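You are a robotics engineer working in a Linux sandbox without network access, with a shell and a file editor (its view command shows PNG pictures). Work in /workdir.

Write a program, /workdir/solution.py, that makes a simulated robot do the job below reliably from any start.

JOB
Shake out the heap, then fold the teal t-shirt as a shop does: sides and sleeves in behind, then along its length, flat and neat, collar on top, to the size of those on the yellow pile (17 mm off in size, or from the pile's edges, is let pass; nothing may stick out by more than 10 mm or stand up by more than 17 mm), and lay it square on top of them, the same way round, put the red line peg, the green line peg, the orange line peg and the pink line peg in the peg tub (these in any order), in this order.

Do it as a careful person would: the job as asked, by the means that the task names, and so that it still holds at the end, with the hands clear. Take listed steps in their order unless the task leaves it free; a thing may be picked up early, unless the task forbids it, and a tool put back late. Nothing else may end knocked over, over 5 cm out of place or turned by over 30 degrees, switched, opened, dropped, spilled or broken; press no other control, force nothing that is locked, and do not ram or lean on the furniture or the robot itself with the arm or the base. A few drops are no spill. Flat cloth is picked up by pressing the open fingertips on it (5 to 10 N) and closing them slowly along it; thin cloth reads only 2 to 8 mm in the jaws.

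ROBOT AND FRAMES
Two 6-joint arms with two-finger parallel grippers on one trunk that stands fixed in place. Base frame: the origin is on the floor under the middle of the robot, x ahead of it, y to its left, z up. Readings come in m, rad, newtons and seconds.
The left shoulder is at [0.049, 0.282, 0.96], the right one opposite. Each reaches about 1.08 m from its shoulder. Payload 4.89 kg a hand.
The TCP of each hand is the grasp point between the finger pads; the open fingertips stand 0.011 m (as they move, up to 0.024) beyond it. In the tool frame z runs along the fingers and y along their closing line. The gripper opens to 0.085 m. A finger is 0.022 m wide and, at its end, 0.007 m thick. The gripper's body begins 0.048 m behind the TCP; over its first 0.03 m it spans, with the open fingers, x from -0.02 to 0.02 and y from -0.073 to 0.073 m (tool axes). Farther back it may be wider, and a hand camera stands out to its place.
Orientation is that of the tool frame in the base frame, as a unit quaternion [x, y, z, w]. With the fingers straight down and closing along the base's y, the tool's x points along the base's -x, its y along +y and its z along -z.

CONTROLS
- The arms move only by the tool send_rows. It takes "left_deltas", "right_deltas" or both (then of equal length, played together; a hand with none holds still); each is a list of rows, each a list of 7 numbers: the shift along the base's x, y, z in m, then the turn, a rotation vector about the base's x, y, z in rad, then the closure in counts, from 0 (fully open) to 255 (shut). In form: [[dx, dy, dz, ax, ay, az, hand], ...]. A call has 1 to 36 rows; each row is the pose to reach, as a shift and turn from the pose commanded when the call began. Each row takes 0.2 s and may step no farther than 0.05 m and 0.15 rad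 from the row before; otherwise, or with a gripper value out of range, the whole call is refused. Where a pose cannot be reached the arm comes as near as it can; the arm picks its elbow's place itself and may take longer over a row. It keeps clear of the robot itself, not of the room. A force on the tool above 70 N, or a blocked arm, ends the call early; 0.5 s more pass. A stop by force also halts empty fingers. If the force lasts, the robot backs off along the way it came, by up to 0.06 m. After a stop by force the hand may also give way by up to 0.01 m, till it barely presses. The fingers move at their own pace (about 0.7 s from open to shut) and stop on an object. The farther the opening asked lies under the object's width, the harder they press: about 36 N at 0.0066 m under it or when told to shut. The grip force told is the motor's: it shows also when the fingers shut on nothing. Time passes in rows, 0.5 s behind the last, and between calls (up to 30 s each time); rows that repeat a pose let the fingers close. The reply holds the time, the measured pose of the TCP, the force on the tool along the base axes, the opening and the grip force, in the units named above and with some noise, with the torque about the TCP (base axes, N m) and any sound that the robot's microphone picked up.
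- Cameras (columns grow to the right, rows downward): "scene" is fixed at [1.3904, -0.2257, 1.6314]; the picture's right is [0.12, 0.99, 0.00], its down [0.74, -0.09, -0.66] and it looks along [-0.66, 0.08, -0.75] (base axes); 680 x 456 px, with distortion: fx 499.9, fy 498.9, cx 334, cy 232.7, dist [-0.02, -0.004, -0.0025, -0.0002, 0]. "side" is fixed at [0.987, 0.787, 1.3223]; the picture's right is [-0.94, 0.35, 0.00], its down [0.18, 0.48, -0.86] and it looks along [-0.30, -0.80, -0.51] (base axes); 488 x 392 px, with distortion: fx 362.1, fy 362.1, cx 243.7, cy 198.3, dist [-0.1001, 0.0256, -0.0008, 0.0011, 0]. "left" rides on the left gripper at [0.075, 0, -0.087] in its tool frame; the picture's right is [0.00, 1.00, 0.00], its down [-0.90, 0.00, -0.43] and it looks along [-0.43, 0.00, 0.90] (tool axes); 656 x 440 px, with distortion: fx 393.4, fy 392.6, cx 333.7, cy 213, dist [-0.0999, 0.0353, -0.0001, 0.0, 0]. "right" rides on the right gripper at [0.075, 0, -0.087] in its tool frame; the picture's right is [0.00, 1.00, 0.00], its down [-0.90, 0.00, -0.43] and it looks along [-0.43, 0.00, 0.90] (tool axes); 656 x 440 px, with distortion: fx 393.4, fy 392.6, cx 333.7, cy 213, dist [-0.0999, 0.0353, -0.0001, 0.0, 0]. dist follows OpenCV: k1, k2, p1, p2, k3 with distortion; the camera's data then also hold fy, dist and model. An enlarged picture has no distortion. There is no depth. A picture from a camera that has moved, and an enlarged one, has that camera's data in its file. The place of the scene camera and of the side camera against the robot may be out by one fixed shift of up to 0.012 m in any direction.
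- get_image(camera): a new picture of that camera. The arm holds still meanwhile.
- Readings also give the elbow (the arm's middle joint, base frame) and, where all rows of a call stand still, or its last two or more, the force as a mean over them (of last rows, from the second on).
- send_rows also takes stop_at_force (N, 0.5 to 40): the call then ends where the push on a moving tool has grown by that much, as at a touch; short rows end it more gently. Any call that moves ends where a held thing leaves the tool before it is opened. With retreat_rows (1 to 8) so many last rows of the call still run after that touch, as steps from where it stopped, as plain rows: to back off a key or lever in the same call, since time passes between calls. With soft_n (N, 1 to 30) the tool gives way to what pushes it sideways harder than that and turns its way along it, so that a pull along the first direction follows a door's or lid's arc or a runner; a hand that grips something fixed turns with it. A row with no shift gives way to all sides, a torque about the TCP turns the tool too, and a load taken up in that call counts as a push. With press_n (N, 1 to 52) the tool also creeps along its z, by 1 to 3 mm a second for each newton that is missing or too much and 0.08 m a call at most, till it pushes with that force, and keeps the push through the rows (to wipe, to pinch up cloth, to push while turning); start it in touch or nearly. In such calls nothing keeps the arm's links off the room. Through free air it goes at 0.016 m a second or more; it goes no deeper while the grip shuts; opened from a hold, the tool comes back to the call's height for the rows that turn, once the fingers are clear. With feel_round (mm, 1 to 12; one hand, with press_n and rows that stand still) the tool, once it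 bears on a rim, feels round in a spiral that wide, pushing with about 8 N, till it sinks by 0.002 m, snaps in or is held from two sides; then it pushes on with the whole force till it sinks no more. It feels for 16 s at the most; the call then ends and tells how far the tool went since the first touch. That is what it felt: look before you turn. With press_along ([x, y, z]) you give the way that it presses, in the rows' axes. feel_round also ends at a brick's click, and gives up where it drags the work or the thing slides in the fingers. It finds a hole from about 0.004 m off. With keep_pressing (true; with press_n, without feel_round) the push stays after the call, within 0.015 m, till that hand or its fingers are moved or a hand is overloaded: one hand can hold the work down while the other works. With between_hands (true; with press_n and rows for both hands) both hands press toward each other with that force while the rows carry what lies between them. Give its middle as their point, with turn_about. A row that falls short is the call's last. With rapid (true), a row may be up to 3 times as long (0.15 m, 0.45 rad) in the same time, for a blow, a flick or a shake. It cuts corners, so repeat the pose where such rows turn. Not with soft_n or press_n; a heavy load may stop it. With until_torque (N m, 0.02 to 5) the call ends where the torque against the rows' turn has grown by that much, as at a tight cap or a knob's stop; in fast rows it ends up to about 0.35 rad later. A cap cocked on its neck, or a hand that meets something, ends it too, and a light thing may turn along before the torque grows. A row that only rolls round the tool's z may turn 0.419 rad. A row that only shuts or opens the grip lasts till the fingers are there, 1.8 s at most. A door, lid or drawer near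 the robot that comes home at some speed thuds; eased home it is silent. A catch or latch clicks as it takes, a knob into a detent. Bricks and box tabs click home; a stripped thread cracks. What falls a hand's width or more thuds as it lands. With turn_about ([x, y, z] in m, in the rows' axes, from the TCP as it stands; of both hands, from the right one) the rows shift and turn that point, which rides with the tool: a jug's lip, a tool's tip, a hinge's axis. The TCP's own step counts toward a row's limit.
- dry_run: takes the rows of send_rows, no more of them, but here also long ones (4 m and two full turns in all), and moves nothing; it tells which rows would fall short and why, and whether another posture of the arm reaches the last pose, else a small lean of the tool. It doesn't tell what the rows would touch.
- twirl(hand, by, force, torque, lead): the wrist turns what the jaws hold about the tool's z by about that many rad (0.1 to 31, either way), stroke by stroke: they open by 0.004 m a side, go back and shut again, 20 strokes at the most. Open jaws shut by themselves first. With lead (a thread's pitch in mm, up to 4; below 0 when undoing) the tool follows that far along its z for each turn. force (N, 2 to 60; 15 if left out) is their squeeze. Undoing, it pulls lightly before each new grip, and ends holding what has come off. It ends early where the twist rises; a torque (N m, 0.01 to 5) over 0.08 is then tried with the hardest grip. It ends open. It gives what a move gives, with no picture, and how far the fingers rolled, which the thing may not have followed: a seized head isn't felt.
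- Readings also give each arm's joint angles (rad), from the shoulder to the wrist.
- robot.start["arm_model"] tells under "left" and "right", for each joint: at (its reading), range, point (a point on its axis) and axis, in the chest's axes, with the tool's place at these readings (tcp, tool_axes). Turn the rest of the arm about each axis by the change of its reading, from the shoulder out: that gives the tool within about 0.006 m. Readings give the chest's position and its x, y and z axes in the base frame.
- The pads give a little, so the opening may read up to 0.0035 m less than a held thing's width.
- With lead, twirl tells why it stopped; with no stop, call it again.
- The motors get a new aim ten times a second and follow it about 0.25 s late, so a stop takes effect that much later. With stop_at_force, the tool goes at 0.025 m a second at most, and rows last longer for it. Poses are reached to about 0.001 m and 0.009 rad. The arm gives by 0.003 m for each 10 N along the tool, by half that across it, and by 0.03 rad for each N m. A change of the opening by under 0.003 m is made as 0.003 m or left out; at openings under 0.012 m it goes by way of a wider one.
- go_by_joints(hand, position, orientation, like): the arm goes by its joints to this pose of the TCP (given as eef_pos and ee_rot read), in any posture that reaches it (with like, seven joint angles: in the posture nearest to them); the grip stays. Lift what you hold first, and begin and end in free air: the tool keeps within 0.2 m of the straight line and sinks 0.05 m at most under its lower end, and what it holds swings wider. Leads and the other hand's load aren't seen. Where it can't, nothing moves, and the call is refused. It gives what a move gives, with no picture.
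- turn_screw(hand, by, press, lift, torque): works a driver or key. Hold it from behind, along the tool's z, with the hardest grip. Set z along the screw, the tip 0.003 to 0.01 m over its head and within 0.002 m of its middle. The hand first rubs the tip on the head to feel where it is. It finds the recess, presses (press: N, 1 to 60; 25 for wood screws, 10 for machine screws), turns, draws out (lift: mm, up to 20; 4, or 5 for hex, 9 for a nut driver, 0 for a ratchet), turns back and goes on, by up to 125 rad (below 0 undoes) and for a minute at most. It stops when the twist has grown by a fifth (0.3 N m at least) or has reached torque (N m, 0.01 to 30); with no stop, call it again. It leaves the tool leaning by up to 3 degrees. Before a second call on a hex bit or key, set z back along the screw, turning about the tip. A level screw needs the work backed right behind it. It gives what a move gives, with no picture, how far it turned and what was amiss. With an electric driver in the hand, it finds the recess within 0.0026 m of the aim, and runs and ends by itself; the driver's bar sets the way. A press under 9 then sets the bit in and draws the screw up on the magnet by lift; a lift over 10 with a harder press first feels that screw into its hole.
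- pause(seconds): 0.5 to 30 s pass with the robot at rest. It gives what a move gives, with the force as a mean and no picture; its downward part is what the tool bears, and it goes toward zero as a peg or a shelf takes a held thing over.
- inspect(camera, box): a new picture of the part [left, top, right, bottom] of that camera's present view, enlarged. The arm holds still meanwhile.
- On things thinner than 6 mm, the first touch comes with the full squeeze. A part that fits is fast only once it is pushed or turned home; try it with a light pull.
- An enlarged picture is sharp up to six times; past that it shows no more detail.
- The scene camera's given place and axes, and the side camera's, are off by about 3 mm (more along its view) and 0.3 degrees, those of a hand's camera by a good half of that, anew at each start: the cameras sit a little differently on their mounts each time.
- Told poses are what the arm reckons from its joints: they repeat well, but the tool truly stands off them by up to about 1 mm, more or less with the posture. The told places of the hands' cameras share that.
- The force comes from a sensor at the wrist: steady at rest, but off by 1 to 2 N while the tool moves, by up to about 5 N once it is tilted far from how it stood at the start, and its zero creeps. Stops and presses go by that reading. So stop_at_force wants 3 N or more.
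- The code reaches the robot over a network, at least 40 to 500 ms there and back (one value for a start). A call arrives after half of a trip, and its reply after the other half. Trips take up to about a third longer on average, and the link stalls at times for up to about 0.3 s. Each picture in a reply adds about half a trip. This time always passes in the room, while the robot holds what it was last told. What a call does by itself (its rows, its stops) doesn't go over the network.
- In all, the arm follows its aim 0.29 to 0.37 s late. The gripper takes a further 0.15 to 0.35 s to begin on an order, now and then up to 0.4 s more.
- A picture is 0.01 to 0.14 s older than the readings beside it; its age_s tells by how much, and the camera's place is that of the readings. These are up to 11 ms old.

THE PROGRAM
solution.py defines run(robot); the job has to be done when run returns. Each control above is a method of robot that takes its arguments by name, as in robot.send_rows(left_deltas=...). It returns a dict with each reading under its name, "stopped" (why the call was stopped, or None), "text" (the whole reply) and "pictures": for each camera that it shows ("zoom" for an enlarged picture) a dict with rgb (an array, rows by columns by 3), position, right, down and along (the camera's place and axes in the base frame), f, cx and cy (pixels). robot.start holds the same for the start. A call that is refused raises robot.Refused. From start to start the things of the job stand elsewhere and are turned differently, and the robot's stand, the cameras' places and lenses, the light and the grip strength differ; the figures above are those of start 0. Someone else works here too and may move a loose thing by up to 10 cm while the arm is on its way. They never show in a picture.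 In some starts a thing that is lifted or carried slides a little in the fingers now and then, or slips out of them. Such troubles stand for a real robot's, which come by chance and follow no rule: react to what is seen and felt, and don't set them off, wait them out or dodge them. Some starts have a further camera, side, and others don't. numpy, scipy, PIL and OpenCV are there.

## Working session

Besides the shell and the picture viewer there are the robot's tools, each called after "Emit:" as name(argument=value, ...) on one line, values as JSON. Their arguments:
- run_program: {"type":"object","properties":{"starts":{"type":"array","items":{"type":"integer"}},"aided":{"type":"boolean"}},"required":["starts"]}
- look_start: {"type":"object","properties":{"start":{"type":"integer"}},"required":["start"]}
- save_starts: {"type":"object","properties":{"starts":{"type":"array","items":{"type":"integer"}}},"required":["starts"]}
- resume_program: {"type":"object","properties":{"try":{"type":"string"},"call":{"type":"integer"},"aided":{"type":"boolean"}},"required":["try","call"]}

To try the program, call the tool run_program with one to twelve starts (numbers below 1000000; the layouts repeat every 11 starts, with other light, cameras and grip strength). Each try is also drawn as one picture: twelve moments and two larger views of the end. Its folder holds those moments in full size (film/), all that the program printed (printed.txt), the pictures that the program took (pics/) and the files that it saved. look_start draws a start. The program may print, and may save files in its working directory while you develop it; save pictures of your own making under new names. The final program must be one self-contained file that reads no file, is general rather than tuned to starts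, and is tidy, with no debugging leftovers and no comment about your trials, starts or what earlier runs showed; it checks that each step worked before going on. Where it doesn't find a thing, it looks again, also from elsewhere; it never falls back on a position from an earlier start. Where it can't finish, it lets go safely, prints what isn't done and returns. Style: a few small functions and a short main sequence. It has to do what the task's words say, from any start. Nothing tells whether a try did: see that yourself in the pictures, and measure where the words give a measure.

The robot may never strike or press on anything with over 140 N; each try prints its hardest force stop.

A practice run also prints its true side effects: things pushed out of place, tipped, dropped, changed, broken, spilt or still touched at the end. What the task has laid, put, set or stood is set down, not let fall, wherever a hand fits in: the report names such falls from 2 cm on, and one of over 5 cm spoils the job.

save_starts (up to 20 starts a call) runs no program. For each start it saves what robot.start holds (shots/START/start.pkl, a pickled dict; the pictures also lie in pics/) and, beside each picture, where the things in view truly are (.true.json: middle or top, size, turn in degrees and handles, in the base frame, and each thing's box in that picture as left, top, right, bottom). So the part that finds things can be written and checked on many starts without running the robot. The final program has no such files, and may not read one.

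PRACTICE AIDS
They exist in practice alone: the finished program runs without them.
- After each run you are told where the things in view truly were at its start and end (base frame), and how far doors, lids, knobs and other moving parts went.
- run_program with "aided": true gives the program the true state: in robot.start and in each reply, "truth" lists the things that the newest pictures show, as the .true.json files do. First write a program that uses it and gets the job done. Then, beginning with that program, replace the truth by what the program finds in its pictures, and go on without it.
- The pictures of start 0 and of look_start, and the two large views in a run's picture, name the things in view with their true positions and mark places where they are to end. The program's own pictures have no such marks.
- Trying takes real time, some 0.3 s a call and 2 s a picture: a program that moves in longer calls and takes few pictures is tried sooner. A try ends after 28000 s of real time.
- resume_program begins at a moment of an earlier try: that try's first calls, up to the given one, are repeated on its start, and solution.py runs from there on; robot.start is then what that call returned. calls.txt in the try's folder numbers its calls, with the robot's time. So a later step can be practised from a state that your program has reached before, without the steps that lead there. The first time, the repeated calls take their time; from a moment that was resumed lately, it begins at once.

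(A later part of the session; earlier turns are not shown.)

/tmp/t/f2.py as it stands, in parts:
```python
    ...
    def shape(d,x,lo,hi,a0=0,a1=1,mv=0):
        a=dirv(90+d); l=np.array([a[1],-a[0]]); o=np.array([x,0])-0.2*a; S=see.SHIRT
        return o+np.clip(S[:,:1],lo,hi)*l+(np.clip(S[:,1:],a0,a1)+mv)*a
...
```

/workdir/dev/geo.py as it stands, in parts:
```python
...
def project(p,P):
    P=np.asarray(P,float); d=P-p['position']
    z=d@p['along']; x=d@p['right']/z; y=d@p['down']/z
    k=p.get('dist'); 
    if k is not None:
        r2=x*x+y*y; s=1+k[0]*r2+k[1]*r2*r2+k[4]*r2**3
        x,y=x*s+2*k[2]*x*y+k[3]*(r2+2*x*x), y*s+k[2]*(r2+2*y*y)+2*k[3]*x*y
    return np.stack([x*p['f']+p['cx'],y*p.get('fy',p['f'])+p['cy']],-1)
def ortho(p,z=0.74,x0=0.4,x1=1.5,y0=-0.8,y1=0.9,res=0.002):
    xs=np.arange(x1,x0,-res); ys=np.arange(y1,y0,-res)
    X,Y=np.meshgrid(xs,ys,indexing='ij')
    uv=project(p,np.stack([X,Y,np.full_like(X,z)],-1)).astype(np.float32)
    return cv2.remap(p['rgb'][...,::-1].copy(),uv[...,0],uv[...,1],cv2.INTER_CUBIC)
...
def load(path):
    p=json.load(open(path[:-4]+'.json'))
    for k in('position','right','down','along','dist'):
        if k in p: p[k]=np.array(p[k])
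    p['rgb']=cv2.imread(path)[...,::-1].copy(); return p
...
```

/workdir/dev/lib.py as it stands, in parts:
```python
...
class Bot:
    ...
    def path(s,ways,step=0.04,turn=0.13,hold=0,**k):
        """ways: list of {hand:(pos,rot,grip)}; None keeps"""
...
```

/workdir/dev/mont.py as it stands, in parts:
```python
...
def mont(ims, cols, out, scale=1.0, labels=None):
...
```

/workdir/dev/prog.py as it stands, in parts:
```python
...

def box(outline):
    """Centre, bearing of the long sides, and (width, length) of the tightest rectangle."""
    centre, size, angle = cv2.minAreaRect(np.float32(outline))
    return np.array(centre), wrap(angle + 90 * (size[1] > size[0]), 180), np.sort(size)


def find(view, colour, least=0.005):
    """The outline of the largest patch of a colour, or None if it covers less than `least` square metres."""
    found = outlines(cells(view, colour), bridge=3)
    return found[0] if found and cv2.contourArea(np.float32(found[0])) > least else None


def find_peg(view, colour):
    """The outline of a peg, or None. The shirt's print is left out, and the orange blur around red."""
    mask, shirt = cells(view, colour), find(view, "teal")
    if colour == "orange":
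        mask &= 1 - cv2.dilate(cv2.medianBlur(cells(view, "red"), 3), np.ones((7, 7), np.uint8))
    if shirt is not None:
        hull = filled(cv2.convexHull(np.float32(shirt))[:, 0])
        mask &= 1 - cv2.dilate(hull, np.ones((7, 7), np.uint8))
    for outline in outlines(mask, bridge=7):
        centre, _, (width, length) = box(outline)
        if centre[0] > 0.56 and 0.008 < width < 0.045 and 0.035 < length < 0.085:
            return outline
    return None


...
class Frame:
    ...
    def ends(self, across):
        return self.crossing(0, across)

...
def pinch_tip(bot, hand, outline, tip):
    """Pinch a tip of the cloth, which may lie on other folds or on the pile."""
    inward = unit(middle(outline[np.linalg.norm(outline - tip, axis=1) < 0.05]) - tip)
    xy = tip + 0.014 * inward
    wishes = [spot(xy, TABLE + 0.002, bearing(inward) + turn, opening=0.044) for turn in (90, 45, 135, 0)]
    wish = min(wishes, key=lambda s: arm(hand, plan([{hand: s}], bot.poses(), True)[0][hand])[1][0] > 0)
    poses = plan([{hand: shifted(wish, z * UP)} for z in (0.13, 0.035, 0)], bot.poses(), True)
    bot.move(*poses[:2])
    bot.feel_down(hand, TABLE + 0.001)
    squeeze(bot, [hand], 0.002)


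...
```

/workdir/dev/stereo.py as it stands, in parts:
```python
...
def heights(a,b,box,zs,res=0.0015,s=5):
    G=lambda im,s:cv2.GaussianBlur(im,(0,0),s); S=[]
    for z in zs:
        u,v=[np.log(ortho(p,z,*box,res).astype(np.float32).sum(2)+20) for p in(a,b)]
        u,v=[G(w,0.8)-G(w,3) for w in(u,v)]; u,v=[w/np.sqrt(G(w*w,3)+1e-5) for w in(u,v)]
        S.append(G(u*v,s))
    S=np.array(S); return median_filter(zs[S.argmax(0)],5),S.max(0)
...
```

View /workdir/v/a.png

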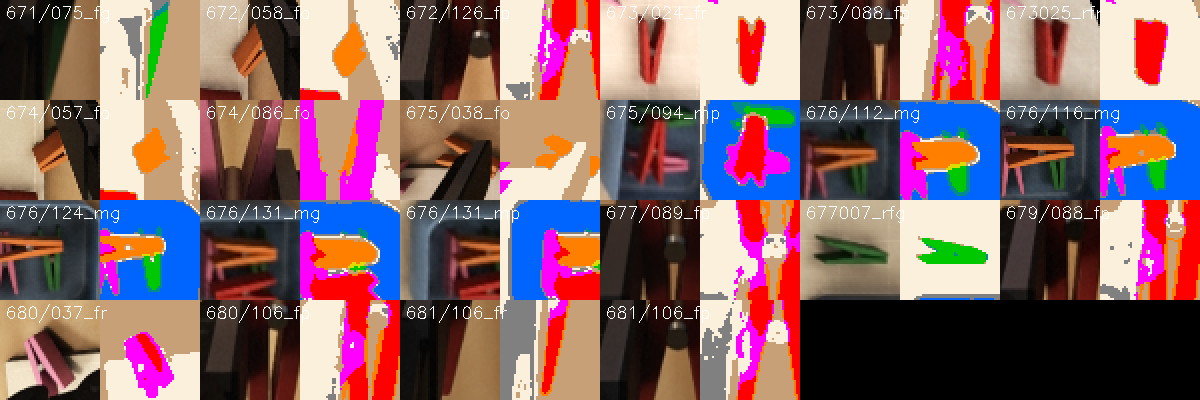

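```bash
cd /workdir; python3 - <<'E'
s=open('dev/prog.py').read()
s=s.replace('''        if centre[0] > 0.56 and 0.008 < width < 0.045 and 0.035 < length < 0.085:
''','''        if centre[0] > 0.56 and width < 0.045 and 0.035 < length < 0.085 and area(outline) > 0.0004:
''')
s=s.replace('''def box(outline):''','''def area(outline):
    return cv2.contourArea(np.float32(outline))


def box(outline):''')
s=s.replace("return found[0] if found and cv2.contourArea(np.float32(found[0])) > least else None","return found[0] if found and area(found[0]) > least else None")
s=s.replace("xy = tip + 0.014 * inward","xy = tip + 0.021 * inward")
open('dev/prog.py','w').write(s)
E
cat > dev/knobs.py <<'E'
ARC=lambda k:[(u*k,z*k,l) for u,z,l in((0.02,0.04,0),(0.085,0.11,0),(0.16,0.162,0),(0.15,0.145,10),(0.1,0.128,20),(0.05,0.098,30),(0.018,0.05,40))]+[(0.004,0.006,40)]
LINE=lambda u,z:[(0.02,0.04,0),(0.085,0.11,0),(u,z,0),(0.16,0.148,10),(0.13,0.118,20),(0.08,0.075,30),(0.03,0.034,40),(0.0,0.006,40)]
BASE=dict(f=(0.075,0.08),w=0.046,taut=0.006,tuck=LINE(0.165,0.175),inset=0.025,wy=0.056,tauty=0.01,inward=22,more=0,tries=1,shake=1)
V={683:{},684:dict(inset=0.035,shake=0),685:dict(inset=0.035,wy=0.07,tuck=ARC(1.0)),686:dict(tuck=ARC(1.0),shake=0,pat=1),687:dict(shake2=(0.04,0,0),inset=0.03),
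688:dict(shake2=(0,0,0.04),pat=1,inset=0.04,tauty=0.016),689:dict(f=(0.07,0.075),inset=0.03,more=10),690:dict(inward=10,inset=0.03,shake=0),691:dict(f=(0.08,0.08),inset=0.04,tauty=0.006),692:dict(pat=1,taut=0.012,inset=0.03,wy=0.064),
699:dict(inset=0.02,tauty=0.02,shake2=(0.04,0,0)),700:dict(inset=0.03,tauty=0.002,inward=33,tuck=LINE(0.17,0.19))}
def get(n): return dict(BASE,**V.get(n,{}))
E
cd /tmp/t; rm -f log.txt; python3 /workdir/dev/sim.py 683 688 691 700; grep -vE '^(\[t=|PLAN|pic|KNOBS|PEG|TUB)' log.txt | cut -c1-150; cd /workdir; cp dev/prog.py solution.py
```

```text
===== 683
ROOM 0.1420000000000008 [ 0.75731833 -0.19139265] ['green', 'pink']
ROOM 0.1420000000000008 [ 0.75731833 -0.19139265] ['pink']
ROOM 0.1420000000000008 [ 0.75731833 -0.19139265] []
FIT [0.0267 0.0175 0.0173] False [ 1.27809772 -0.40193171] -179.48404378659404 -57.5236116375236
TIP [ 0.954 -0.382]
PINCH 0 0.002 [0.006]
ROPE [0.816 0.236] [0.81077849 0.22409471]
PINCH 0 0.002 [0.006]
FIT [0.0172 0.0009 0.0118] False [ 0.73147973 -0.04805808] 57.49661121738244 62.15699837422484
PINCH 0 0.002 [0.006, 0.006]
FIT [0.0013 0.0009 0.0009] True [ 0.82990124 -0.05794396] 108.0040680991538 108.15578748477886
PINCH 0 0.0033 [0.006, 0.006]
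FIT2 0.0025446866429598143 [ 0.78656725 -0.0726424 ] 104.69505389908814
PINCH 0 0.0033 [0.006, 0.006]
PILE [ 0.74642116 -0.19925405] 2.9207279682159424 [0.19099647 0.23110755] [0.0359 0.    ]
STRIP [161, 161, 161, 161, 161] 0.16250409185886383 0.4140556752681732
PINCH 0 0.005 [0.006, 0.006]
END [189. 228.] right far left near [-1. -1.  0.  0.]
=====T 182 3 []
===== 688
ROOM 0.0 [ 0.71552016 -0.42123431] []
FIT [0.0269 0.0177 0.0176] False [ 1.23219811 -0.42607364] -174.73920139207942 -52.85772447902326
TIP [ 0.912 -0.442]
PINCH 0 0.002 [0.006]
ROPE [0.816 0.098] [0.8106717  0.08614212]
PINCH 0 0.002 [0.006]
FIT [0.0174 0.0009 0.0119] False [ 0.73006194 -0.18836217] 57.18751749685108 62.160917630156035
PINCH 0 0.002 [0.006, 0.006]
FIT [0.0013 0.0009 0.0009] True [ 0.83004517 -0.20222931] 108.03672284768476 108.16097642956625
PINCH 0 0.0033 [0.006, 0.006]
FIT2 0.0025446866429598334 [ 0.78656725 -0.2146424 ] 104.69505389908815
PINCH 0 0.0033 [0.006, 0.006]
PILE [ 0.70542002 -0.41594005] 8.130102157592773 [0.19091885 0.23079969] [0.0335 0.    ]
STRIP [161, 161, 161, 161, 161] 0.16250409185886383 0.4142721891403198
PINCH 0 0.005 [0.006, 0.006]
END [189. 228.] right far left near [-0.  0. -0. -1.]
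PATTED
=====T 170 3 []
===== 691
ROOM 0.06100000000000072 [ 0.72669035 -0.30140482] ['green', 'pink']
ROOM 0.06100000000000072 [ 0.72669035 -0.30140482] ['pink']
ROOM 0.06100000000000072 [ 0.72669035 -0.30140482] []
FIT [0.0267 0.0175 0.0172] False [ 0.73055966 -0.45222115] 5.085130264871617 -57.00582030270076
TIP [ 0.886 -0.406]
PINCH 0 0.002 [0.006]
ROPE [0.816 0.158] [0.81058445 0.14618172]
PINCH 0 0.002 [0.006]
FIT [0.0173 0.0009 0.0118] False [ 0.73079653 -0.1285892 ] 57.336727954482164 62.105874984044675
PINCH 0 0.002 [0.006, 0.006]
FIT [0.0014 0.0009 0.0008] True [ 0.83030649 -0.13886349] 108.11094714435912 107.96732635502192
PINCH 0 0.0033 [0.006, 0.006]
FIT2 0.0018004051179773548 [ 0.78642519 -0.15416121] 105.03125492750603
PINCH 0 0.0033 [0.006, 0.006]
UNREACH move 0.009
PILE [ 0.7174598  -0.30306187] 24.96277618408203 [0.1914764  0.23127218] [0.0339 0.    ]
STRIP [171, 172, 172, 171, 171] 0.17255637049674988 0.41456854343414307
PINCH 0 0.005 [0.006, 0.006]
END [188. 227.] right far left near [-1. -1. -0. -0.]
=====T 181 3 []
===== 700
ROOM 0.0 [ 0.73028467 -0.38344517] ['green']
ROOM 0.0 [ 0.73028467 -0.38344517] []
FIT [0.0267 0.0173 0.0173] False [ 0.78578394 -0.51041968] 3.38063911345399 -59.32409270870165
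TIP [ 0.944 -0.47 ]
PINCH 0 0.002 [0.006]
ROPE [0.816 0.098] [0.8106717  0.08614212]
PINCH 0 0.002 [0.006]
FIT [0.0174 0.0009 0.0119] False [ 0.73006194 -0.18836217] 57.18751749685108 62.160917630156035
PINCH 0 0.002 [0.006, 0.006]
FIT [0.0013 0.0009 0.0009] True [ 0.83004517 -0.20222931] 108.03672284768476 108.16097642956625
PINCH 0 0.0033 [0.006, 0.006]
FIT2 0.0025446866429598334 [ 0.78656725 -0.2146424 ] 104.69505389908815
PINCH 0 0.0033 [0.006, 0.006]
PILE [ 0.71981645 -0.37975618] 6.009005069732666 [0.1912591  0.23062056] [0.0342 0.    ]
STRIP [161, 161, 161, 161, 161] 0.16250409185886383 0.4142721891403198
PINCH 0 0.005 [0.006, 0.006]
END [189. 227.] right far left near [ 0. -2. -0. -0.]
=====T 163 3 []
```

Emit:
run_program(starts=[683,684,685,686,687,688,689,690,691,692,699,700], aided=true)

```text
start 683: the program ran to its end; ended at 302 s after 121 calls; force stops 0; side effects: none; picture: runs/013_start683/film.png
truly, at the start (base frame, m): teal t-shirt middle [1.018, -0.317, 0.772], its own corners (two of the hem, then the upper outer ends) [[1.038, -0.394, 0.741], [1.016, -0.324, 0.741], [1.105, -0.249, 0.741], [0.954, -0.386, 0.741]], the middle of its top edge [1.024, -0.23, 0.745], 20% lying open; red line peg middle [0.79, 0.49, 0.756], turned -10.0 degrees; tub top [0.905, 0.45, 0.752], turned -90.0 degrees; green line peg middle [0.744, 0.275, 0.748], turned 145.0 degrees; orange line peg middle [0.727, 0.538, 0.754], turned 42.0 degrees; pink line peg middle [0.728, 0.41, 0.756], turned -15.0 degrees; folded yellow t-shirt middle [0.746, -0.199, 0.771], turned -87.0 degrees; folded yellow t-shirt middle [0.752, -0.204, 0.75], turned -89.0 degrees
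truly, at the end (base frame, m): teal t-shirt middle [0.759, 0.158, 0.758], its own corners (two of the hem, then the upper outer ends) [[0.814, 0.052, 0.741], [0.786, 0.305, 0.742], [0.676, 0.277, 0.786], [0.699, -0.044, 0.747]], the middle of its top edge [0.679, 0.143, 0.742], 40% lying open; red line peg middle [0.79, 0.49, 0.756], turned -10.0 degrees; tub top [0.905, 0.45, 0.752], turned -90.0 degrees; green line peg middle [0.6, 0.469, 0.748], turned 87.0 degrees; orange line peg middle [0.727, 0.538, 0.754], turned 42.0 degrees; pink line peg middle [0.599, 0.589, 0.748], turned -93.0 degrees; folded yellow t-shirt middle [0.746, -0.199, 0.771], turned -87.0 degrees; cream laundry board middle [0.83, 0.45, 0.744], turned -90.0 degrees; folded yellow t-shirt middle [0.752, -0.204, 0.75], turned -89.0 degrees; peg tub middle [0.905, 0.45, 0.77], turned -90.0 degrees
Folding: a hand fell short

start 684: the program ran to its end; ended at 221 s after 102 calls; force stops 0; side effects: none; picture: runs/013_start684/film.png
truly, at the start (base frame, m): teal t-shirt middle [1.022, -0.39, 0.772], its own corners (two of the hem, then the upper outer ends) [[1.033, -0.468, 0.741], [1.019, -0.397, 0.741], [1.117, -0.333, 0.741], [0.95, -0.45, 0.741]], the middle of its top edge [1.039, -0.304, 0.745], 20% lying open; red line peg middle [0.822, 0.401, 0.756], turned 86.0 degrees; tub top [0.937, 0.379, 0.752], turned -92.0 degrees; green line peg middle [0.758, 0.207, 0.748], turned 7.0 degrees; orange line peg middle [0.647, 0.364, 0.748], turned 156.0 degrees; pink line peg middle [0.759, 0.345, 0.756], turned -17.0 degrees; folded yellow t-shirt middle [0.72, -0.287, 0.771], turned -102.0 degrees; folded yellow t-shirt middle [0.724, -0.293, 0.75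], turned -105.0 degrees; cream laundry board middle [0.862, 0.381, 0.744], turned -92.0 degrees; peg tub middle [0.937, 0.379, 0.77], turned -92.0 degrees
truly, at the end (base frame, m): teal t-shirt middle [0.703, -0.284, 0.796], its own corners (two of the hem, then the upper outer ends) [[0.802, -0.247, 0.786], [0.786, -0.33, 0.792], [0.757, -0.238, 0.793], [0.749, -0.308, 0.802]], the middle of its top edge [0.805, -0.322, 0.785], 27% lying open; red line peg middle [0.822, 0.401, 0.756], turned 86.0 degrees; tub top [0.937, 0.379, 0.752], turned -92.0 degrees; green line peg middle [0.597, 0.501, 0.748], turned 90.0 degrees; orange line peg middle [0.647, 0.364, 0.748], turned 156.0 degrees; pink line peg middle [0.759, 0.345, 0.756], turned -17.0 degrees; cream laundry board middle [0.862, 0.381, 0.744], turned -92.0 degrees; peg tub middle [0.937, 0.379, 0.77], turned -92.0 degrees; folded yellow t-shirt middle [0.72, -0.287, 0.771], turned -102.0 degrees; folded yellow t-shirt middle [0.724, -0.293, 0.75], turned -105.0 degrees

start 685: the program ran to its end; ended at 221 s after 105 calls; force stops 0; side effects: none; picture: runs/013_start685/film.png
truly, at the start (base frame, m): teal t-shirt middle [0.959, -0.361, 0.772], its own corners (two of the hem, then the upper outer ends) [[0.984, -0.437, 0.741], [0.957, -0.369, 0.741], [1.042, -0.289, 0.741], [0.899, -0.434, 0.741]], the middle of its top edge [0.96, -0.275, 0.745], 20% lying open; red line peg middle [0.793, 0.418, 0.756], turned -10.0 degrees; tub top [0.908, 0.378, 0.752], turned -90.0 degrees; green line peg middle [0.798, 0.191, 0.748], turned 156.0 degrees; orange line peg middle [0.734, 0.474, 0.753], turned 23.0 degrees; pink line peg middle [0.722, 0.289, 0.754], turned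 -2.0 degrees; cream laundry board middle [0.833, 0.378, 0.744], turned -90.0 degrees; folded yellow t-shirt middle [0.726, -0.279, 0.771], turned -103.0 degrees; folded yellow t-shirt middle [0.731, -0.286, 0.75], turned -106.0 degrees; peg tub middle [0.908, 0.378, 0.77], turned -90.0 degrees
truly, at the end (base frame, m): teal t-shirt middle [0.701, -0.28, 0.795], its own corners (two of the hem, then the upper outer ends) [[0.803, -0.182, 0.754], [0.797, -0.339, 0.787], [0.761, -0.265, 0.786], [0.757, -0.304, 0.797]], the middle of its top edge [0.801, -0.322, 0.787], 30% lying open; red line peg middle [0.793, 0.418, 0.756], turned -10.0 degrees; tub top [0.908, 0.378, 0.752], turned -90.0 degrees; green line peg middle [0.598, 0.397, 0.748], turned 89.0 degrees; orange line peg middle [0.734, 0.474, 0.753], turned 23.0 degrees; pink line peg middle [0.613, 0.507, 0.748], turned -94.0 degrees; cream laundry board middle [0.833, 0.378, 0.744], turned -90.0 degrees; peg tub middle [0.908, 0.378, 0.77], turned -90.0 degrees; folded yellow t-shirt middle [0.727, -0.281, 0.771], turned -103.0 degrees

start 686: the program ran to its end; ended at 206 s after 108 calls; force stops 0; side effects: none; picture: runs/013_start686/film.png
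truly, at the start (base frame, m): teal t-shirt middle [0.982, -0.281, 0.772], its own corners (two of the hem, then the upper outer ends) [[1.006, -0.357, 0.741], [0.98, -0.289, 0.741], [1.065, -0.209, 0.741], [0.921, -0.354, 0.741]], the middle of its top edge [0.983, -0.195, 0.745], 20% lying open; red line peg middle [0.779, 0.445, 0.756], turned -127.0 degrees; tub top [0.853, 0.556, 0.75], turned 173.0 degrees; green line peg middle [0.795, 0.302, 0.748], turned 169.0 degrees; orange line peg middle [0.676, 0.499, 0.753], turned 161.0 degrees; pink line peg middle [0.698, 0.407, 0.756], turned 13.0 degrees; folded yellow t-shirt middle [0.7, -0.21, 0.771], turned -86.0 degrees; folded yellow t-shirt middle [0.707, -0.215, 0.75], turned -89.0 degrees; cream laundry board middle [0.83, 0.45, 0.744], turned -90.0 degrees
truly, at the end (base frame, m): teal t-shirt middle [0.685, -0.211, 0.793], its own corners (two of the hem, then the upper outer ends) [[0.761, -0.107, 0.782], [0.794, -0.282, 0.786], [0.737, -0.167, 0.788], [0.756, -0.168, 0.789]], the middle of its top edge [0.806, -0.226, 0.786], 31% lying open; red line peg middle [0.779, 0.445, 0.756], turned -127.0 degrees; tub top [0.853, 0.556, 0.75], turned 173.0 degrees; green line peg middle [0.597, 0.581, 0.748], turned 94.0 degrees; orange line peg middle [0.676, 0.499, 0.753], turned 161.0 degrees; pink line peg middle [0.698, 0.407, 0.756], turned 13.0 degrees; folded yellow t-shirt middle [0.7, -0.21, 0.771], turned -86.0 degrees; cream laundry board middle [0.83, 0.45, 0.744], turned -90.0 degrees; folded yellow t-shirt middle [0.706, -0.215, 0.75], turned -89.0 degrees

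start 687: the program ran to its end; ended at 226 s after 108 calls; force stops 0; side effects: none; picture: runs/013_start687/film.png
truly, at the start (base frame, m): teal t-shirt middle [0.988, -0.285, 0.772], its own corners (two of the hem, then the upper outer ends) [[0.991, -0.364, 0.741], [0.984, -0.292, 0.741], [1.087, -0.237, 0.741], [0.91, -0.339, 0.741]], the middle of its top edge [1.011, -0.201, 0.745], 21% lying open; red line peg middle [0.743, 0.583, 0.748], turned 4.0 degrees; tub top [0.862, 0.557, 0.75], turned -92.0 degrees; green line peg middle [0.79, 0.41, 0.756], turned 10.0 degrees; orange line peg middle [0.693, 0.575, 0.748], turned -176.0 degrees; pink line peg middle [0.707, 0.431, 0.756], turned -145.0 degrees; folded yellow t-shirt middle [0.699, -0.179, 0.771], turned -96.0 degrees; folded yellow t-shirt middle [0.704, -0.186, 0.75], turned -99.0 degrees; cream laundry board middle [0.83, 0.45, 0.744], turned -90.0 degrees
truly, at the end (base frame, m): teal t-shirt middle [0.682, -0.177, 0.795], its own corners (two of the hem, then the upper outer ends) [[0.777, -0.136, 0.788], [0.782, -0.247, 0.789], [0.742, -0.142, 0.79], [0.714, -0.208, 0.803]], the middle of its top edge [0.794, -0.192, 0.783], 28% lying open; red line peg middle [0.743, 0.583, 0.748], turned 4.0 degrees; tub top [0.862, 0.561, 0.75], turned -91.0 degrees; green line peg middle [0.6, 0.497, 0.748], turned 86.0 degrees; orange line peg middle [0.693, 0.575, 0.748], turned -176.0 degrees; pink line peg middle [0.604, 0.612, 0.748], turned -92.0 degrees; cream laundry board middle [0.829, 0.456, 0.744], turned -91.0 degrees; folded yellow t-shirt middle [0.698, -0.179, 0.771], turned -96.0 degrees; folded yellow t-shirt middle [0.704, -0.186, 0.75], turned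 -99.0 degrees

start 688: the program ran to its end; ended at 51 s after 27 calls; force stops 0; side effects: none; picture: runs/013_start688/film.png
truly, at the start (base frame, m): teal t-shirt middle [0.965, -0.367, 0.772], its own corners (two of the hem, then the upper outer ends) [[0.995, -0.441, 0.741], [0.964, -0.375, 0.741], [1.043, -0.289, 0.741], [0.91, -0.444, 0.741]], the middle of its top edge [0.96, -0.281, 0.745], 20% lying open; red line peg middle [0.857, 0.489, 0.748], turned 74.0 degrees; tub top [0.905, 0.35, 0.752], turned -90.0 degrees; green line peg middle [0.807, 0.325, 0.756], turned 175.0 degrees; orange line peg middle [0.743, 0.479, 0.748], turned 9.0 degrees; pink line peg middle [0.707, 0.3, 0.756], turned 1.0 degrees; cream laundry board middle [0.83, 0.35, 0.744], turned -90.0 degrees; peg tub middle [0.905, 0.35, 0.77], turned -90.0 degrees
truly, at the end (base frame, m): teal t-shirt middle [0.739, 0.132, 0.763], its own corners (two of the hem, then the upper outer ends) [[0.872, 0.078, 0.751], [0.732, 0.135, 0.802], [0.726, 0.231, 0.744], [0.731, 0.014, 0.757]], the middle of its top edge [0.658, 0.158, 0.742], 23% lying open; red line peg middle [0.857, 0.489, 0.748], turned 74.0 degrees; tub top [0.905, 0.35, 0.752], turned -90.0 degrees; green line peg middle [0.807, 0.325, 0.756], turned 175.0 degrees; orange line peg middle [0.743, 0.479, 0.748], turned 9.0 degrees; pink line peg middle [0.707, 0.3, 0.756], turned 1.0 degrees; cream laundry board middle [0.83, 0.35, 0.744], turned -90.0 degrees; folded yellow t-shirt middle [0.706, -0.416, 0.771], turned -82.0 degrees; peg tub middle [0.905, 0.35, 0.77], turned -90.0 degrees; folded yellow t-shirt middle [0.713, -0.421, 0.75], turned -85.0 degrees
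Folding: stopped in row 1 (right hand): the held thing left the tool; the commanded pose is now the measured one

start 689: the program ran to its end; ended at 201 s after 93 calls; force stops 0; side effects: none; picture: runs/013_start689/film.png
truly, at the start (base frame, m): teal t-shirt middle [1.012, -0.407, 0.772], its own corners (two of the hem, then the upper outer ends) [[1.028, -0.485, 0.741], [1.01, -0.415, 0.741], [1.103, -0.344, 0.741], [0.944, -0.473, 0.741]], the middle of its top edge [1.023, -0.321, 0.745], 21% lying open; red line peg middle [0.814, 0.381, 0.756], turned -156.0 degrees; tub top [0.93, 0.379, 0.752], turned -91.0 degrees; green line peg middle [0.763, 0.222, 0.748], turned -127.0 degrees; orange line peg middle [0.643, 0.384, 0.748], turned -91.0 degrees; pink line peg middle [0.753, 0.342, 0.756], turned -16.0 degrees; folded yellow t-shirt middle [0.72, -0.38, 0.771], turned -84.0 degrees
truly, at the end (base frame, m): teal t-shirt middle [0.704, -0.375, 0.796], its own corners (two of the hem, then the upper outer ends) [[0.783, -0.328, 0.801], [0.793, -0.408, 0.785], [0.742, -0.333, 0.804], [0.757, -0.391, 0.804]], the middle of its top edge [0.808, -0.372, 0.783], 26% lying open; red line peg middle [0.814, 0.381, 0.756], turned -156.0 degrees; tub top [0.93, 0.379, 0.752], turned -91.0 degrees; green line peg middle [0.738, 0.447, 0.756], turned -86.0 degrees; orange line peg middle [0.643, 0.384, 0.748], turned -91.0 degrees; pink line peg middle [0.753, 0.342, 0.756], turned -16.0 degrees; folded yellow t-shirt middle [0.72, -0.38, 0.771], turned -84.0 degrees; folded yellow t-shirt middle [0.726, -0.384, 0.75], turned -86.0 degrees

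start 690: the program ran to its end; ended at 183 s after 93 calls; force stops 0; side effects: none; picture: runs/013_start690/film.png
truly, at the start (base frame, m): teal t-shirt middle [0.993, -0.476, 0.772], its own corners (two of the hem, then the upper outer ends) [[0.992, -0.556, 0.741], [0.989, -0.483, 0.741], [1.095, -0.434, 0.741], [0.912, -0.526, 0.741]], the middle of its top edge [1.021, -0.394, 0.745], 20% lying open; red line peg middle [0.746, 0.395, 0.753], turned 61.0 degrees; tub top [0.905, 0.3, 0.752], turned -90.0 degrees; green line peg middle [0.765, 0.127, 0.748], turned -71.0 degrees; orange line peg middle [0.652, 0.326, 0.748], turned -8.0 degrees; pink line peg middle [0.717, 0.278, 0.756], turned -116.0 degrees; folded yellow t-shirt middle [0.702, -0.345, 0.771], turned -86.0 degrees; folded yellow t-shirt middle [0.709, -0.35, 0.75], turned -88.0 degrees; cream laundry board middle [0.83, 0.3, 0.744], turned -90.0 degrees; peg tub middle [0.905, 0.3, 0.77], turned -90.0 degrees
truly, at the end (base frame, m): teal t-shirt middle [0.683, -0.343, 0.794], its own corners (two of the hem, then the upper outer ends) [[0.762, -0.298, 0.794], [0.78, -0.437, 0.78], [0.734, -0.314, 0.797], [0.741, -0.375, 0.791]], the middle of its top edge [0.794, -0.326, 0.783], 29% lying open; red line peg middle [0.746, 0.395, 0.753], turned 61.0 degrees; tub top [0.905, 0.3, 0.752], turned -90.0 degrees; green line peg middle [0.603, 0.429, 0.748], turned -88.0 degrees; orange line peg middle [0.652, 0.326, 0.748], turned -8.0 degrees; pink line peg middle [0.717, 0.278, 0.756], turned -116.0 degrees; cream laundry board middle [0.83, 0.3, 0.744], turned -90.0 degrees; folded yellow t-shirt middle [0.702, -0.345, 0.771], turned -86.0 degrees; peg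 tub middle [0.905, 0.3, 0.77], turned -90.0 degrees; folded yellow t-shirt middle [0.709, -0.35, 0.75], turned -88.0 degrees

start 691: the program ran to its end; ended at 246 s after 113 calls; force stops 0; side effects: none; picture: runs/013_start691/film.png
truly, at the start (base frame, m): teal t-shirt middle [0.951, -0.343, 0.772], its own corners (two of the hem, then the upper outer ends) [[0.97, -0.42, 0.741], [0.949, -0.35, 0.741], [1.04, -0.277, 0.741], [0.885, -0.41, 0.741]], the middle of its top edge [0.959, -0.256, 0.745], 21% lying open; red line peg middle [0.829, 0.361, 0.756], turned 171.0 degrees; tub top [0.93, 0.37, 0.752], turned -85.0 degrees; green line peg middle [0.773, 0.189, 0.748], turned -137.0 degrees; orange line peg middle [0.794, 0.439, 0.756], turned 175.0 degrees; pink line peg middle [0.717, 0.322, 0.756], turned -51.0 degrees; folded yellow t-shirt middle [0.717, -0.303, 0.771], turned -65.0 degrees; folded yellow t-shirt middle [0.725, -0.306, 0.75], turned -68.0 degrees; cream laundry board middle [0.855, 0.363, 0.744], turned -85.0 degrees
truly, at the end (base frame, m): teal t-shirt middle [0.69, -0.3, 0.799], its own corners (two of the hem, then the upper outer ends) [[0.727, -0.223, 0.784], [0.764, -0.281, 0.783], [0.701, -0.23, 0.806], [0.758, -0.293, 0.804]], the middle of its top edge [0.815, -0.269, 0.785], 29% lying open; red line peg middle [0.829, 0.361, 0.756], turned 171.0 degrees; tub top [0.93, 0.37, 0.752], turned -85.0 degrees; green line peg middle [0.602, 0.502, 0.748], turned -90.0 degrees; orange line peg middle [0.794, 0.439, 0.756], turned 175.0 degrees; pink line peg middle [0.717, 0.322, 0.756], turned -51.0 degrees; folded yellow t-shirt middle [0.717, -0.304, 0.771], turned -65.0 degrees

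start 692: the program ran to its end; ended at 208 s after 108 calls; force stops 0; side effects: none; picture: runs/013_start692/film.png
truly, at the start (base frame, m): teal t-shirt middle [0.968, -0.463, 0.772], its own corners (two of the hem, then the upper outer ends) [[0.984, -0.541, 0.741], [0.966, -0.471, 0.741], [1.059, -0.4, 0.741], [0.9, -0.529, 0.741]], the middle of its top edge [0.979, -0.377, 0.745], 21% lying open; red line peg middle [0.79, 0.29, 0.756], turned -10.0 degrees; tub top [0.905, 0.25, 0.752], turned -90.0 degrees; green line peg middle [0.804, 0.104, 0.748], turned 61.0 degrees; orange line peg middle [0.705, 0.343, 0.753], turned 54.0 degrees; pink line peg middle [0.687, 0.195, 0.756], turned -58.0 degrees; folded yellow t-shirt middle [0.691, -0.411, 0.771], turned -89.0 degrees; folded yellow t-shirt middle [0.697, -0.417, 0.75], turned -91.0 degrees; cream laundry board middle [0.83, 0.25, 0.744], turned -90.0 degrees
truly, at the end (base frame, m): teal t-shirt middle [0.667, -0.407, 0.793], its own corners (two of the hem, then the upper outer ends) [[0.743, -0.362, 0.789], [0.758, -0.501, 0.785], [0.703, -0.362, 0.794], [0.731, -0.418, 0.791]], the middle of its top edge [0.785, -0.408, 0.783], 29% lying open; red line peg middle [0.79, 0.29, 0.756], turned -10.0 degrees; tub top [0.905, 0.25, 0.752], turned -90.0 degrees; green line peg middle [0.596, 0.274, 0.748], turned 87.0 degrees; orange line peg middle [0.705, 0.343, 0.753], turned 54.0 degrees; pink line peg middle [0.687, 0.195, 0.756], turned -58.0 degrees; cream laundry board middle [0.83, 0.25, 0.744], turned -90.0 degrees; folded yellow t-shirt middle [0.691, -0.411, 0.771], turned -89.0 degrees; peg tub middle [0.905, 0.25, 0.77], turned -90.0 degrees; folded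 yellow t-shirt middle [0.697, -0.417, 0.75], turned -91.0 degrees

start 699: the program ran to its end; ended at 194 s after 88 calls; force stops 0; side effects: none; picture: runs/013_start699/film.png
truly, at the start (base frame, m): teal t-shirt middle [0.965, -0.367, 0.772], its own corners (two of the hem, then the upper outer ends) [[0.995, -0.441, 0.741], [0.964, -0.375, 0.741], [1.043, -0.289, 0.741], [0.91, -0.444, 0.741]], the middle of its top edge [0.96, -0.281, 0.745], 20% lying open; red line peg middle [0.857, 0.489, 0.748], turned 74.0 degrees; tub top [0.905, 0.35, 0.752], turned -90.0 degrees; green line peg middle [0.807, 0.325, 0.756], turned 175.0 degrees; orange line peg middle [0.743, 0.479, 0.748], turned 9.0 degrees; pink line peg middle [0.707, 0.3, 0.756], turned 1.0 degrees; folded yellow t-shirt middle [0.706, -0.416, 0.771], turned -82.0 degrees; folded yellow t-shirt middle [0.713, -0.421, 0.75], turned -85.0 degrees
truly, at the end (base frame, m): teal t-shirt middle [0.69, -0.417, 0.796], its own corners (two of the hem, then the upper outer ends) [[0.769, -0.345, 0.793], [0.765, -0.462, 0.792], [0.757, -0.386, 0.786], [0.737, -0.45, 0.811]], the middle of its top edge [0.797, -0.402, 0.783], 28% lying open; red line peg middle [0.857, 0.489, 0.748], turned 74.0 degrees; tub top [0.905, 0.35, 0.752], turned -90.0 degrees; green line peg middle [0.807, 0.325, 0.756], turned 175.0 degrees; orange line peg middle [0.743, 0.479, 0.748], turned 9.0 degrees; pink line peg middle [0.707, 0.3, 0.756], turned 1.0 degrees; folded yellow t-shirt middle [0.706, -0.416, 0.771], turned -82.0 degrees; folded yellow t-shirt middle [0.713, -0.421, 0.75], turned -85.0 degrees

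start 700: the program ran to its end; ended at 185 s after 93 calls; force stops 0; side effects: none; picture: runs/013_start700/film.png
truly, at the start (base frame, m): teal t-shirt middle [1.012, -0.407, 0.772], its own corners (two of the hem, then the upper outer ends) [[1.028, -0.485, 0.741], [1.01, -0.415, 0.741], [1.103, -0.344, 0.741], [0.944, -0.473, 0.741]], the middle of its top edge [1.023, -0.321, 0.745], 21% lying open; red line peg middle [0.814, 0.381, 0.756], turned -156.0 degrees; tub top [0.93, 0.379, 0.752], turned -91.0 degrees; green line peg middle [0.763, 0.222, 0.748], turned -127.0 degrees; orange line peg middle [0.643, 0.384, 0.748], turned -91.0 degrees; pink line peg middle [0.753, 0.342, 0.756], turned -16.0 degrees; cream laundry board middle [0.855, 0.38, 0.744], turned -91.0 degrees; folded yellow t-shirt middle [0.72, -0.38, 0.771], turned -84.0 degrees; peg tub middle [0.93, 0.379, 0.77], turned -91.0 degrees; folded yellow t-shirt middle [0.726, -0.384, 0.75], turned -86.0 degrees
truly, at the end (base frame, m): teal t-shirt middle [0.7, -0.384, 0.799], its own corners (two of the hem, then the upper outer ends) [[0.768, -0.347, 0.789], [0.801, -0.449, 0.783], [0.763, -0.337, 0.795], [0.721, -0.416, 0.803]], the middle of its top edge [0.811, -0.37, 0.783], 26% lying open; red line peg middle [0.814, 0.381, 0.756], turned -156.0 degrees; tub top [0.93, 0.379, 0.752], turned -91.0 degrees; green line peg middle [0.741, 0.447, 0.756], turned -86.0 degrees; orange line peg middle [0.643, 0.384, 0.748], turned -91.0 degrees; pink line peg middle [0.753, 0.342, 0.756], turned -16.0 degrees; folded yellow t-shirt middle [0.72, -0.38, 0.771], turned -84.0 degrees; folded yellow t-shirt middle [0.726, -0.384, 0.75], turned -86.0 degrees
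```

```bash
cd /workdir; cat > dev/ends.py <<'E'
"""end pictures, stereo heights and edges of runs: python3 ends.py 013"""
import sys,glob,ast,json,re; sys.path.insert(0,'/workdir/dev')
from geo import *; from mont import *; from stereo import heights
import prog as P
PILES={0:(.718,-.517,-5),1:(.746,-.199,3),2:(.72,-.287,-12),3:(.726,-.279,-13),4:(.70,-.21,4),5:(.699,-.179,-6),6:(.706,-.416,8),7:(.72,-.38,6),8:(.702,-.345,4),9:(.717,-.303,25),10:(.691,-.411,1)}
def turned(p,G,a):
    c,s=np.cos(np.radians(a)),np.sin(np.radians(a)); R=np.array([[c,s,0],[-s,c,0],[0,0,1]]); q=dict(p); q['position']=R@(p['position']-[*G,0])
    for k in('right','down','along'): q[k]=R@p[k]
    return q
BOX=(-0.15,0.15,-0.135,0.135); res=0.0012
def tealmask(im):
    l=np.log(cv2.GaussianBlur(im.astype(np.float32),(0,0),1)+8); m=((l[...,2]-l[...,1])<-0.12).astype(np.uint8)*(im.sum(2)>60); m=cv2.morphologyEx(m.astype(np.uint8),cv2.MORPH_OPEN,np.ones((3,3),np.uint8))
    c=max(cv2.findContours(m,0,1)[0],key=cv2.contourArea); return cv2.drawContours(m*0,[c],0,1,-1)
def one(a,b,G,az):
    a,b=turned(load(a),G,az),turned(load(b),G,az); H,q=heights(a,b,BOX,np.arange(0.775,0.85,0.0015),res,6)
    im=ortho(a,0.795,*BOX,res); m=tealmask(im)&tealmask(ortho(b,0.795,*BOX,res))
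    V=cv2.applyColorMap(np.clip((H-0.782)/0.05*255,0,255).astype(np.uint8),cv2.COLORMAP_TURBO); V[m==0]=0
    k=cv2.erode(m,np.ones((13,13),np.uint8))>0; r,c=np.nonzero(m); x=BOX[1]-r*res; y=BOX[3]-c*res
    px=lambda u,v:(int((BOX[3]-v)/res),int((BOX[1]-u)/res)); cv2.rectangle(im,px(0.1145,0.0945),px(-0.1145,-0.0945),(255,255,255),1)
    wid=[round(np.ptp(y[abs(x-(x.min()+u))<0.003])*1e3) if (abs(x-(x.min()+u))<0.003).any() else 0 for u in(0.02,0.08,0.14,0.19)]
    return im,V,'%.0fx%.0f far%+.0f near%+.0f left%+.0f right%+.0f w%s h%s'%(np.ptp(y)*1e3,np.ptp(x)*1e3,x.max()*1e3-114.5,-x.min()*1e3-114.5,y.max()*1e3-94.5,-y.min()*1e3-94.5,wid,np.percentile((H[k]-0.782)*1e3,[50,90,98]).round())
if __name__=='__main__':
  A=[];L=[]
  for D in sorted(sum([glob.glob(f'/workdir/runs/{a}*') for a in sys.argv[1:]],[])):
    n=int(D.split('start')[-1]); T=open(D+'/log.txt').read().splitlines(); *G,az=PILES[n%11]; G=np.array(G)
    e=[i for i,l in enumerate(T) if l.startswith('END')]
    if not e: continue
    ps=sorted(glob.glob(D+'/pics/*right.png'))[1:]; ls=sorted(glob.glob(D+'/pics/*left.png'))[1:]; k=sum(l.startswith('pic right') for l in T[:e[-1]]); kl=sum(l.startswith('pic left') for l in T[:e[-1]])
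    pics=[l for l in T[e[-1]:] if l.startswith('pic right')]
    for j in range(0,4 if 'PATTED' in ''.join(T) else 2,2):
        im,V,txt=one(ps[k+j],ps[k+j+1],G,az); S=[t for t in ast.literal_eval(pics[j].split(' ',2)[2]) if 'teal' in t['name']]
        print(n,txt,'top',S and round((S[0]['top_z']-0.782)*1e3)); p=load(ls[kl]); c=project(p,[*G,0.8]); side=cv2.getRectSubPix(p['rgb'][...,::-1].copy(),(420,130),(float(c[0]),float(c[1])))[::-1,::-1]
        A.append(np.vstack([im,V,cv2.resize(side,(im.shape[1],70),interpolation=cv2.INTER_AREA)])); L.append(str(n)+'p'*j)
  mont(A,6 if len(A)<13 else 7,'/workdir/v/a.png',1,L)
E
rm -f v/a.png; python3 dev/ends.py 013; for d in runs/013*; do echo == $d; grep -E '^(FIT|PINCH|STRIP|END|UNREACH|CLOSE)' $d/log.txt | sed -E 's/(\.[0-9]{4})[0-9]+/\1/g' | cut -c1-90 | tr '\n' ';' | sed 's/PINCH//g; s/FIT/\n FIT/g; s/STRIP/\n STRIP/g'; echo; done
```

```text
684 190x224 far-11 near+7 left-1 right+2 w[162, 169, 185, 188] h[26. 33. 38.] top 39
687 198x234 far-4 near+9 left+1 right+8 w[167, 175, 192, 197] h[29. 35. 38.] top 35
689 200x227 far-11 near+9 left+13 right-2 w[154, 164, 187, 200] h[32. 38. 39.] top 36
690 216x226 far-18 near+15 left+13 right+14 w[166, 178, 205, 216] h[23. 32. 66.] top 36
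691 190x233 far-11 near+15 left+12 right-11 w[166, 180, 184, 187] h[32. 41. 45.] top 47
692 218x226 far-18 near+15 left+17 right+13 w[172, 181, 208, 216] h[20. 29. 66.] top 36
692 218x226 far-17 near+14 left+17 right+13 w[173, 181, 209, 214] h[17. 27. 65.] top 33
699 203x230 far-10 near+11 left+6 right+8 w[164, 184, 196, 202] h[29. 36. 38.] top 36
700 190x229 far-15 near+15 left-6 right+7 w[154, 163, 181, 185] h[30. 39. 42.] top 42
== runs/013_start683

 FIT [0.0265 0.0164 0.0164] False [ 0.9648 -0.1604] -95.1502 -12.4058; 0 0.002 [0.0069]; 0 0.002 [0.0043];
 FIT [0.0113 0.0021 0.011 ] True [ 0.7209 -0.0746] 59.9672 60.7951; 0 0.002 [0.0069, 0.0041];
 FIT [0.0092 0.0033 0.0076] True [ 0.8320 -0.0470] 110.6810 110.4146; 0 0.002 [0.0064, 0.0048];
 FIT [0.0084 0.0051 0.0066] True [ 0.8295 -0.0480] 112.0628 113.3510; 0 0.002 [0.0076, 0.0064];
 FIT [0.0093 0.0083 0.0058] True [ 0.8147 -0.0560] 110.2289 112.2370; 0 0.002 [0.0064]; 0 0.002 [0.0036];
 FIT [0.0211 0.0137 0.0091] False [0.6992 0.0170] 48.4424 -67.5301; 0 0.002 [0.0048]; 0 0.002 [0.0048];UNREACH move 0.029;UNREACH move 0.021;
== runs/013_start684

 FIT [0.0263 0.0165 0.0164] False [ 1.0692 -0.0942] -109.7707 -18.9203; 0 0.002 [0.0063]; 0 0.002 [0.0038];
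 FIT [0.0136 0.0032 0.011 ] True [ 0.7157 -0.1308] 55.1028 57.3496; 0 0.002 [0.0063, 0.0035];
 FIT [0.0094 0.0031 0.007 ] True [ 0.8356 -0.1234] 111.9376 111.3206; 0 0.002 [0.0073, 0.0053];
 FIT [0.0066 0.0031 0.0056] True [ 0.8266 -0.1320] 109.6415 110.1233; 0 0.0033 [0.0032, 0.0038]; 1 0.0033 [0.0038];
 FIT2 0.0037 [ 0.7782 -0.1564] 104.0745; 0 0.0033 [0.0046, 0.0038];
 STRIP [161, 170, 148, 159, 164] 0.1706 0.4395; 0 0.005 [0.0084, 0.0077];END [191. 225.] right far left near [ 1. -9.  0.  5.];
== runs/013_start685

 FIT [0.0272 0.0167 0.0166] False [ 0.7827 -0.5523] 61.5288 -9.4858; 0 0.002 [0.0064]; 0 0.002 [0.0053];
 FIT [0.0132 0.0032 0.0118] True [ 0.7167 -0.1720] 57.4766 58.5238; 0 0.002 [0.0048, 0.0048];
 FIT [0.0046 0.0018 0.0033] True [ 0.8244 -0.1541] 104.4717 106.0155; 0 0.0033 [0.0036, 0.0036];
 FIT2 0.0056 [ 0.7812 -0.1551] 103.0917; 0 0.0033 [0.0039, 0.0039];
 STRIP [162, 168, 167, 176, 178] 0.1804 0.4380; 0 0.005 [0.0104, 0.0073];
== runs/013_start686

 FIT [0.0266 0.0165 0.0166] False [ 0.9185 -0.1312] -92.0181 -9.4472; 0 0.002 [0.0067]; 0 0.002 [0.0032];
 FIT [0.0119 0.0032 0.0117] True [ 0.7123   -0.0954] 59.6816 60.4228; 0 0.002 [0.0056, 0.0043];
 FIT [0.0065 0.004  0.0043] True [ 0.8358 -0.0621] 109.8177 110.5054; 0 0.0033 [0.0036, 0.0036];
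 FIT2 0.0047 [ 0.7783 -0.0873] 102.5606; 0 0.0033 [0.0048, 0.004];
 STRIP [169, 180, 180, 179, 176] 0.1830 0.4372; 0 0.005 [0.0065, 0.0065];
== runs/013_start687

 FIT [0.0263 0.0159 0.0162] False [1.0618 0.0056] -114.6825 -29.7345; 0 0.002 [0.0063]; 0 0.002 [0.0059];
 FIT [0.0117 0.002  0.0115] True [ 0.7292 -0.0389] 60.7323 62.5575; 0 0.002 [0.0053, 0.0046];
 FIT [0.0067 0.0019 0.0053] True [ 0.8311 -0.0492] 107.3289 107.3857;UNREACH 0.003; 0 0.0033 [0.0059, 0.0035];
 FIT2 0.0042 [ 0.7849 -0.0498] 105.3766; 0 0.0033 [0.0038, 0.0038];
 STRIP [157, 161, 156, 164, 171] 0.1747 0.4418; 0 0.005 [0.0073, 0.0073];END [199. 232.] right far left near [ 9. -4.  1.  7.];
== runs/013_start688

 FIT [0.0271 0.0167 0.0166] False [ 0.8046 -0.5842] 67.0532 -6.3374; 0 0.002 [0.0072]; 0 0.002 [0.0048];
== runs/013_start689

 FIT [0.0265 0.0163 0.0165] False [ 1.0378 -0.1108] -105.5756 -17.2268; 0 0.002 [0.0068]; 0 0.002 [0.0034];
 FIT [0.0117 0.0025 0.0111] True [ 0.7251 -0.2343] 59.6542 59.8859; 0 0.002 [0.0034, 0.003];
 FIT [0.0043 0.0019 0.004 ] True [ 0.8279 -0.2052] 105.0823 105.7010; 0 0.0033 [0.0034, 0.0042];
 FIT2 0.0044 [ 0.7789 -0.2112] 104.8933; 0 0.0033 [0.0042, 0.0046];
 STRIP [158, 155, 148, 157, 164] 0.1692 0.4341; 0 0.005 [0.0068, 0.0061];END [200. 227.] right far left near [  1. -11.  10.   8.];
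== runs/013_start690

 FIT [0.027  0.0163 0.0165] False [ 1.0697 -0.1964] -117.3347 -30.0370; 0 0.002 [0.0064]; 0 0.002 [0.0035];
 FIT [0.0127 0.0036 0.0117] True [ 0.7282 -0.2432] 61.8462 62.8785; 0 0.002 [0.0038, 0.0038];
 FIT [0.0044 0.0022 0.0032] True [ 0.8222 -0.2232] 105.9761 106.4700; 0 0.0033 [0.0061, 0.0038];
 FIT2 0.0039 [ 0.7850 -0.2335] 105.2053; 0 0.0033 [0.0038, 0.0051];
 STRIP [158, 157, 153, 163, 170] 0.1755 0.4364; 0 0.005 [0.0064, 0.0064];END [216. 224.] right far left near [ 15. -14.  12.   9.];
== runs/013_start691

 FIT [0.0259 0.0166 0.0164] False [ 0.9748 -0.0382] -106.2623 -14.8871; 0 0.002 [0.0072]; 0 0.002 [0.0032];
 FIT [0.0131 0.0033 0.0119] True [ 0.7279 -0.1771] 60.9138 60.7313; 0 0.002 [0.004, 0.0036];
 FIT [0.0084 0.0019 0.0094] True [ 0.8254 -0.1480] 106.7132 106.6115; 0 0.002 [0.004, 0.0048];
 FIT [0.0088 0.0033 0.005 ] True [ 0.8342 -0.1396] 108.9496 108.7174; 0 0.002 [0.004, 0.0048];
 FIT [0.0072 0.0049 0.004 ] True [ 0.8300 -0.1420] 110.5720 110.2155; 0 0.0033 [0.0032, 0.0044]; 1 0.0033 [0.0028]; 2 0.0033 [0.0032];
 FIT2 0.0071 [ 0.7833 -0.1632] 103.4921; 0 0.0033 [0.0036, 0.0044];
 STRIP [165, 169, 168, 182, 185] 0.1864 0.4406; 0 0.005 [0.006, 0.006];END [193. 232.] right far left near [ -8. -10.  12.  13.];
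== runs/013_start692

 FIT [0.026  0.0167 0.0166] False [ 1.0011 -0.1606 ] -108.7676 -14.9859; 0 0.002 [0.004]; 0 0.002 [0.0033];
 FIT [0.0128 0.0034 0.0117] True [ 0.7262 -0.3045] 61.7441 62.2633; 0 0.002 [0.0043, 0.004];
 FIT [0.0037 0.0025 0.0029] True [ 0.8327 -0.2734] 108.1541 108.8792; 0 0.0033 [0.0033, 0.0036];
 FIT2 0.0041 [ 0.7761 -0.2917] 103.8322; 0 0.0033 [0.0069, 0.0043];UNREACH move 0.009;
 STRIP [158, 163, 164, 164, 169] 0.1744 0.4292; 0 0.005 [0.0096, 0.0069];END [216. 224.] right far left near [ 11. -16.  16.  11.];
== runs/013_start699

 FIT [0.0257 0.0166 0.0165] False [ 0.8022 -0.6138] 68.7617 -7.5982; 0 0.002 [0.0043]; 0 0.002 [0.0041];
 FIT [0.0119 0.0032 0.0114] True [ 0.7249 -0.2116] 63.0447 65.8286; 0 0.002 [0.0055, 0.0035];
 FIT [0.0085 0.005  0.006 ] True [ 0.8264 -0.1908 ] 110.1630 110.7035; 0 0.002 [0.0061, 0.0032];
 FIT [0.0072 0.0035 0.0055] True [ 0.8275 -0.1841] 112.1985 113.3778; 0 0.0033 [0.0061, 0.0041];
 FIT2 0.0046 [ 0.7827 -0.2126] 104.4251; 0 0.0033 [0.0052, 0.0049];
 STRIP [158, 157, 154, 161, 172] 0.1764 0.4306; 0 0.005 [0.0072, 0.0061];END [204. 228.] right far left near [  8. -10.   7.   9.];
== runs/013_start700

 FIT [0.0266 0.0164 0.0165] False [ 1.0360 -0.1123] -105.8207 -15.3932; 0 0.002 [0.0065]; 0 0.002 [0.004];
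 FIT [0.0112 0.0024 0.0118] True [ 0.7273 -0.2196] 62.0003 63.5418; 0 0.002 [0.004, 0.004];
 FIT [0.0058 0.0022 0.0041] True [ 0.8314 -0.1973] 108.7159 108.7878; 0 0.0033 [0.0043, 0.0037];
 FIT2 0.0057 [ 0.7801 -0.2139 ] 103.7745; 0 0.0033 [0.0053, 0.004];
 STRIP [159, 160, 153, 166, 172] 0.1730 0.4340; 0 0.005 [0.0065, 0.0059];END [189. 231.] right far left near [  8. -11.  -8.  13.];
```

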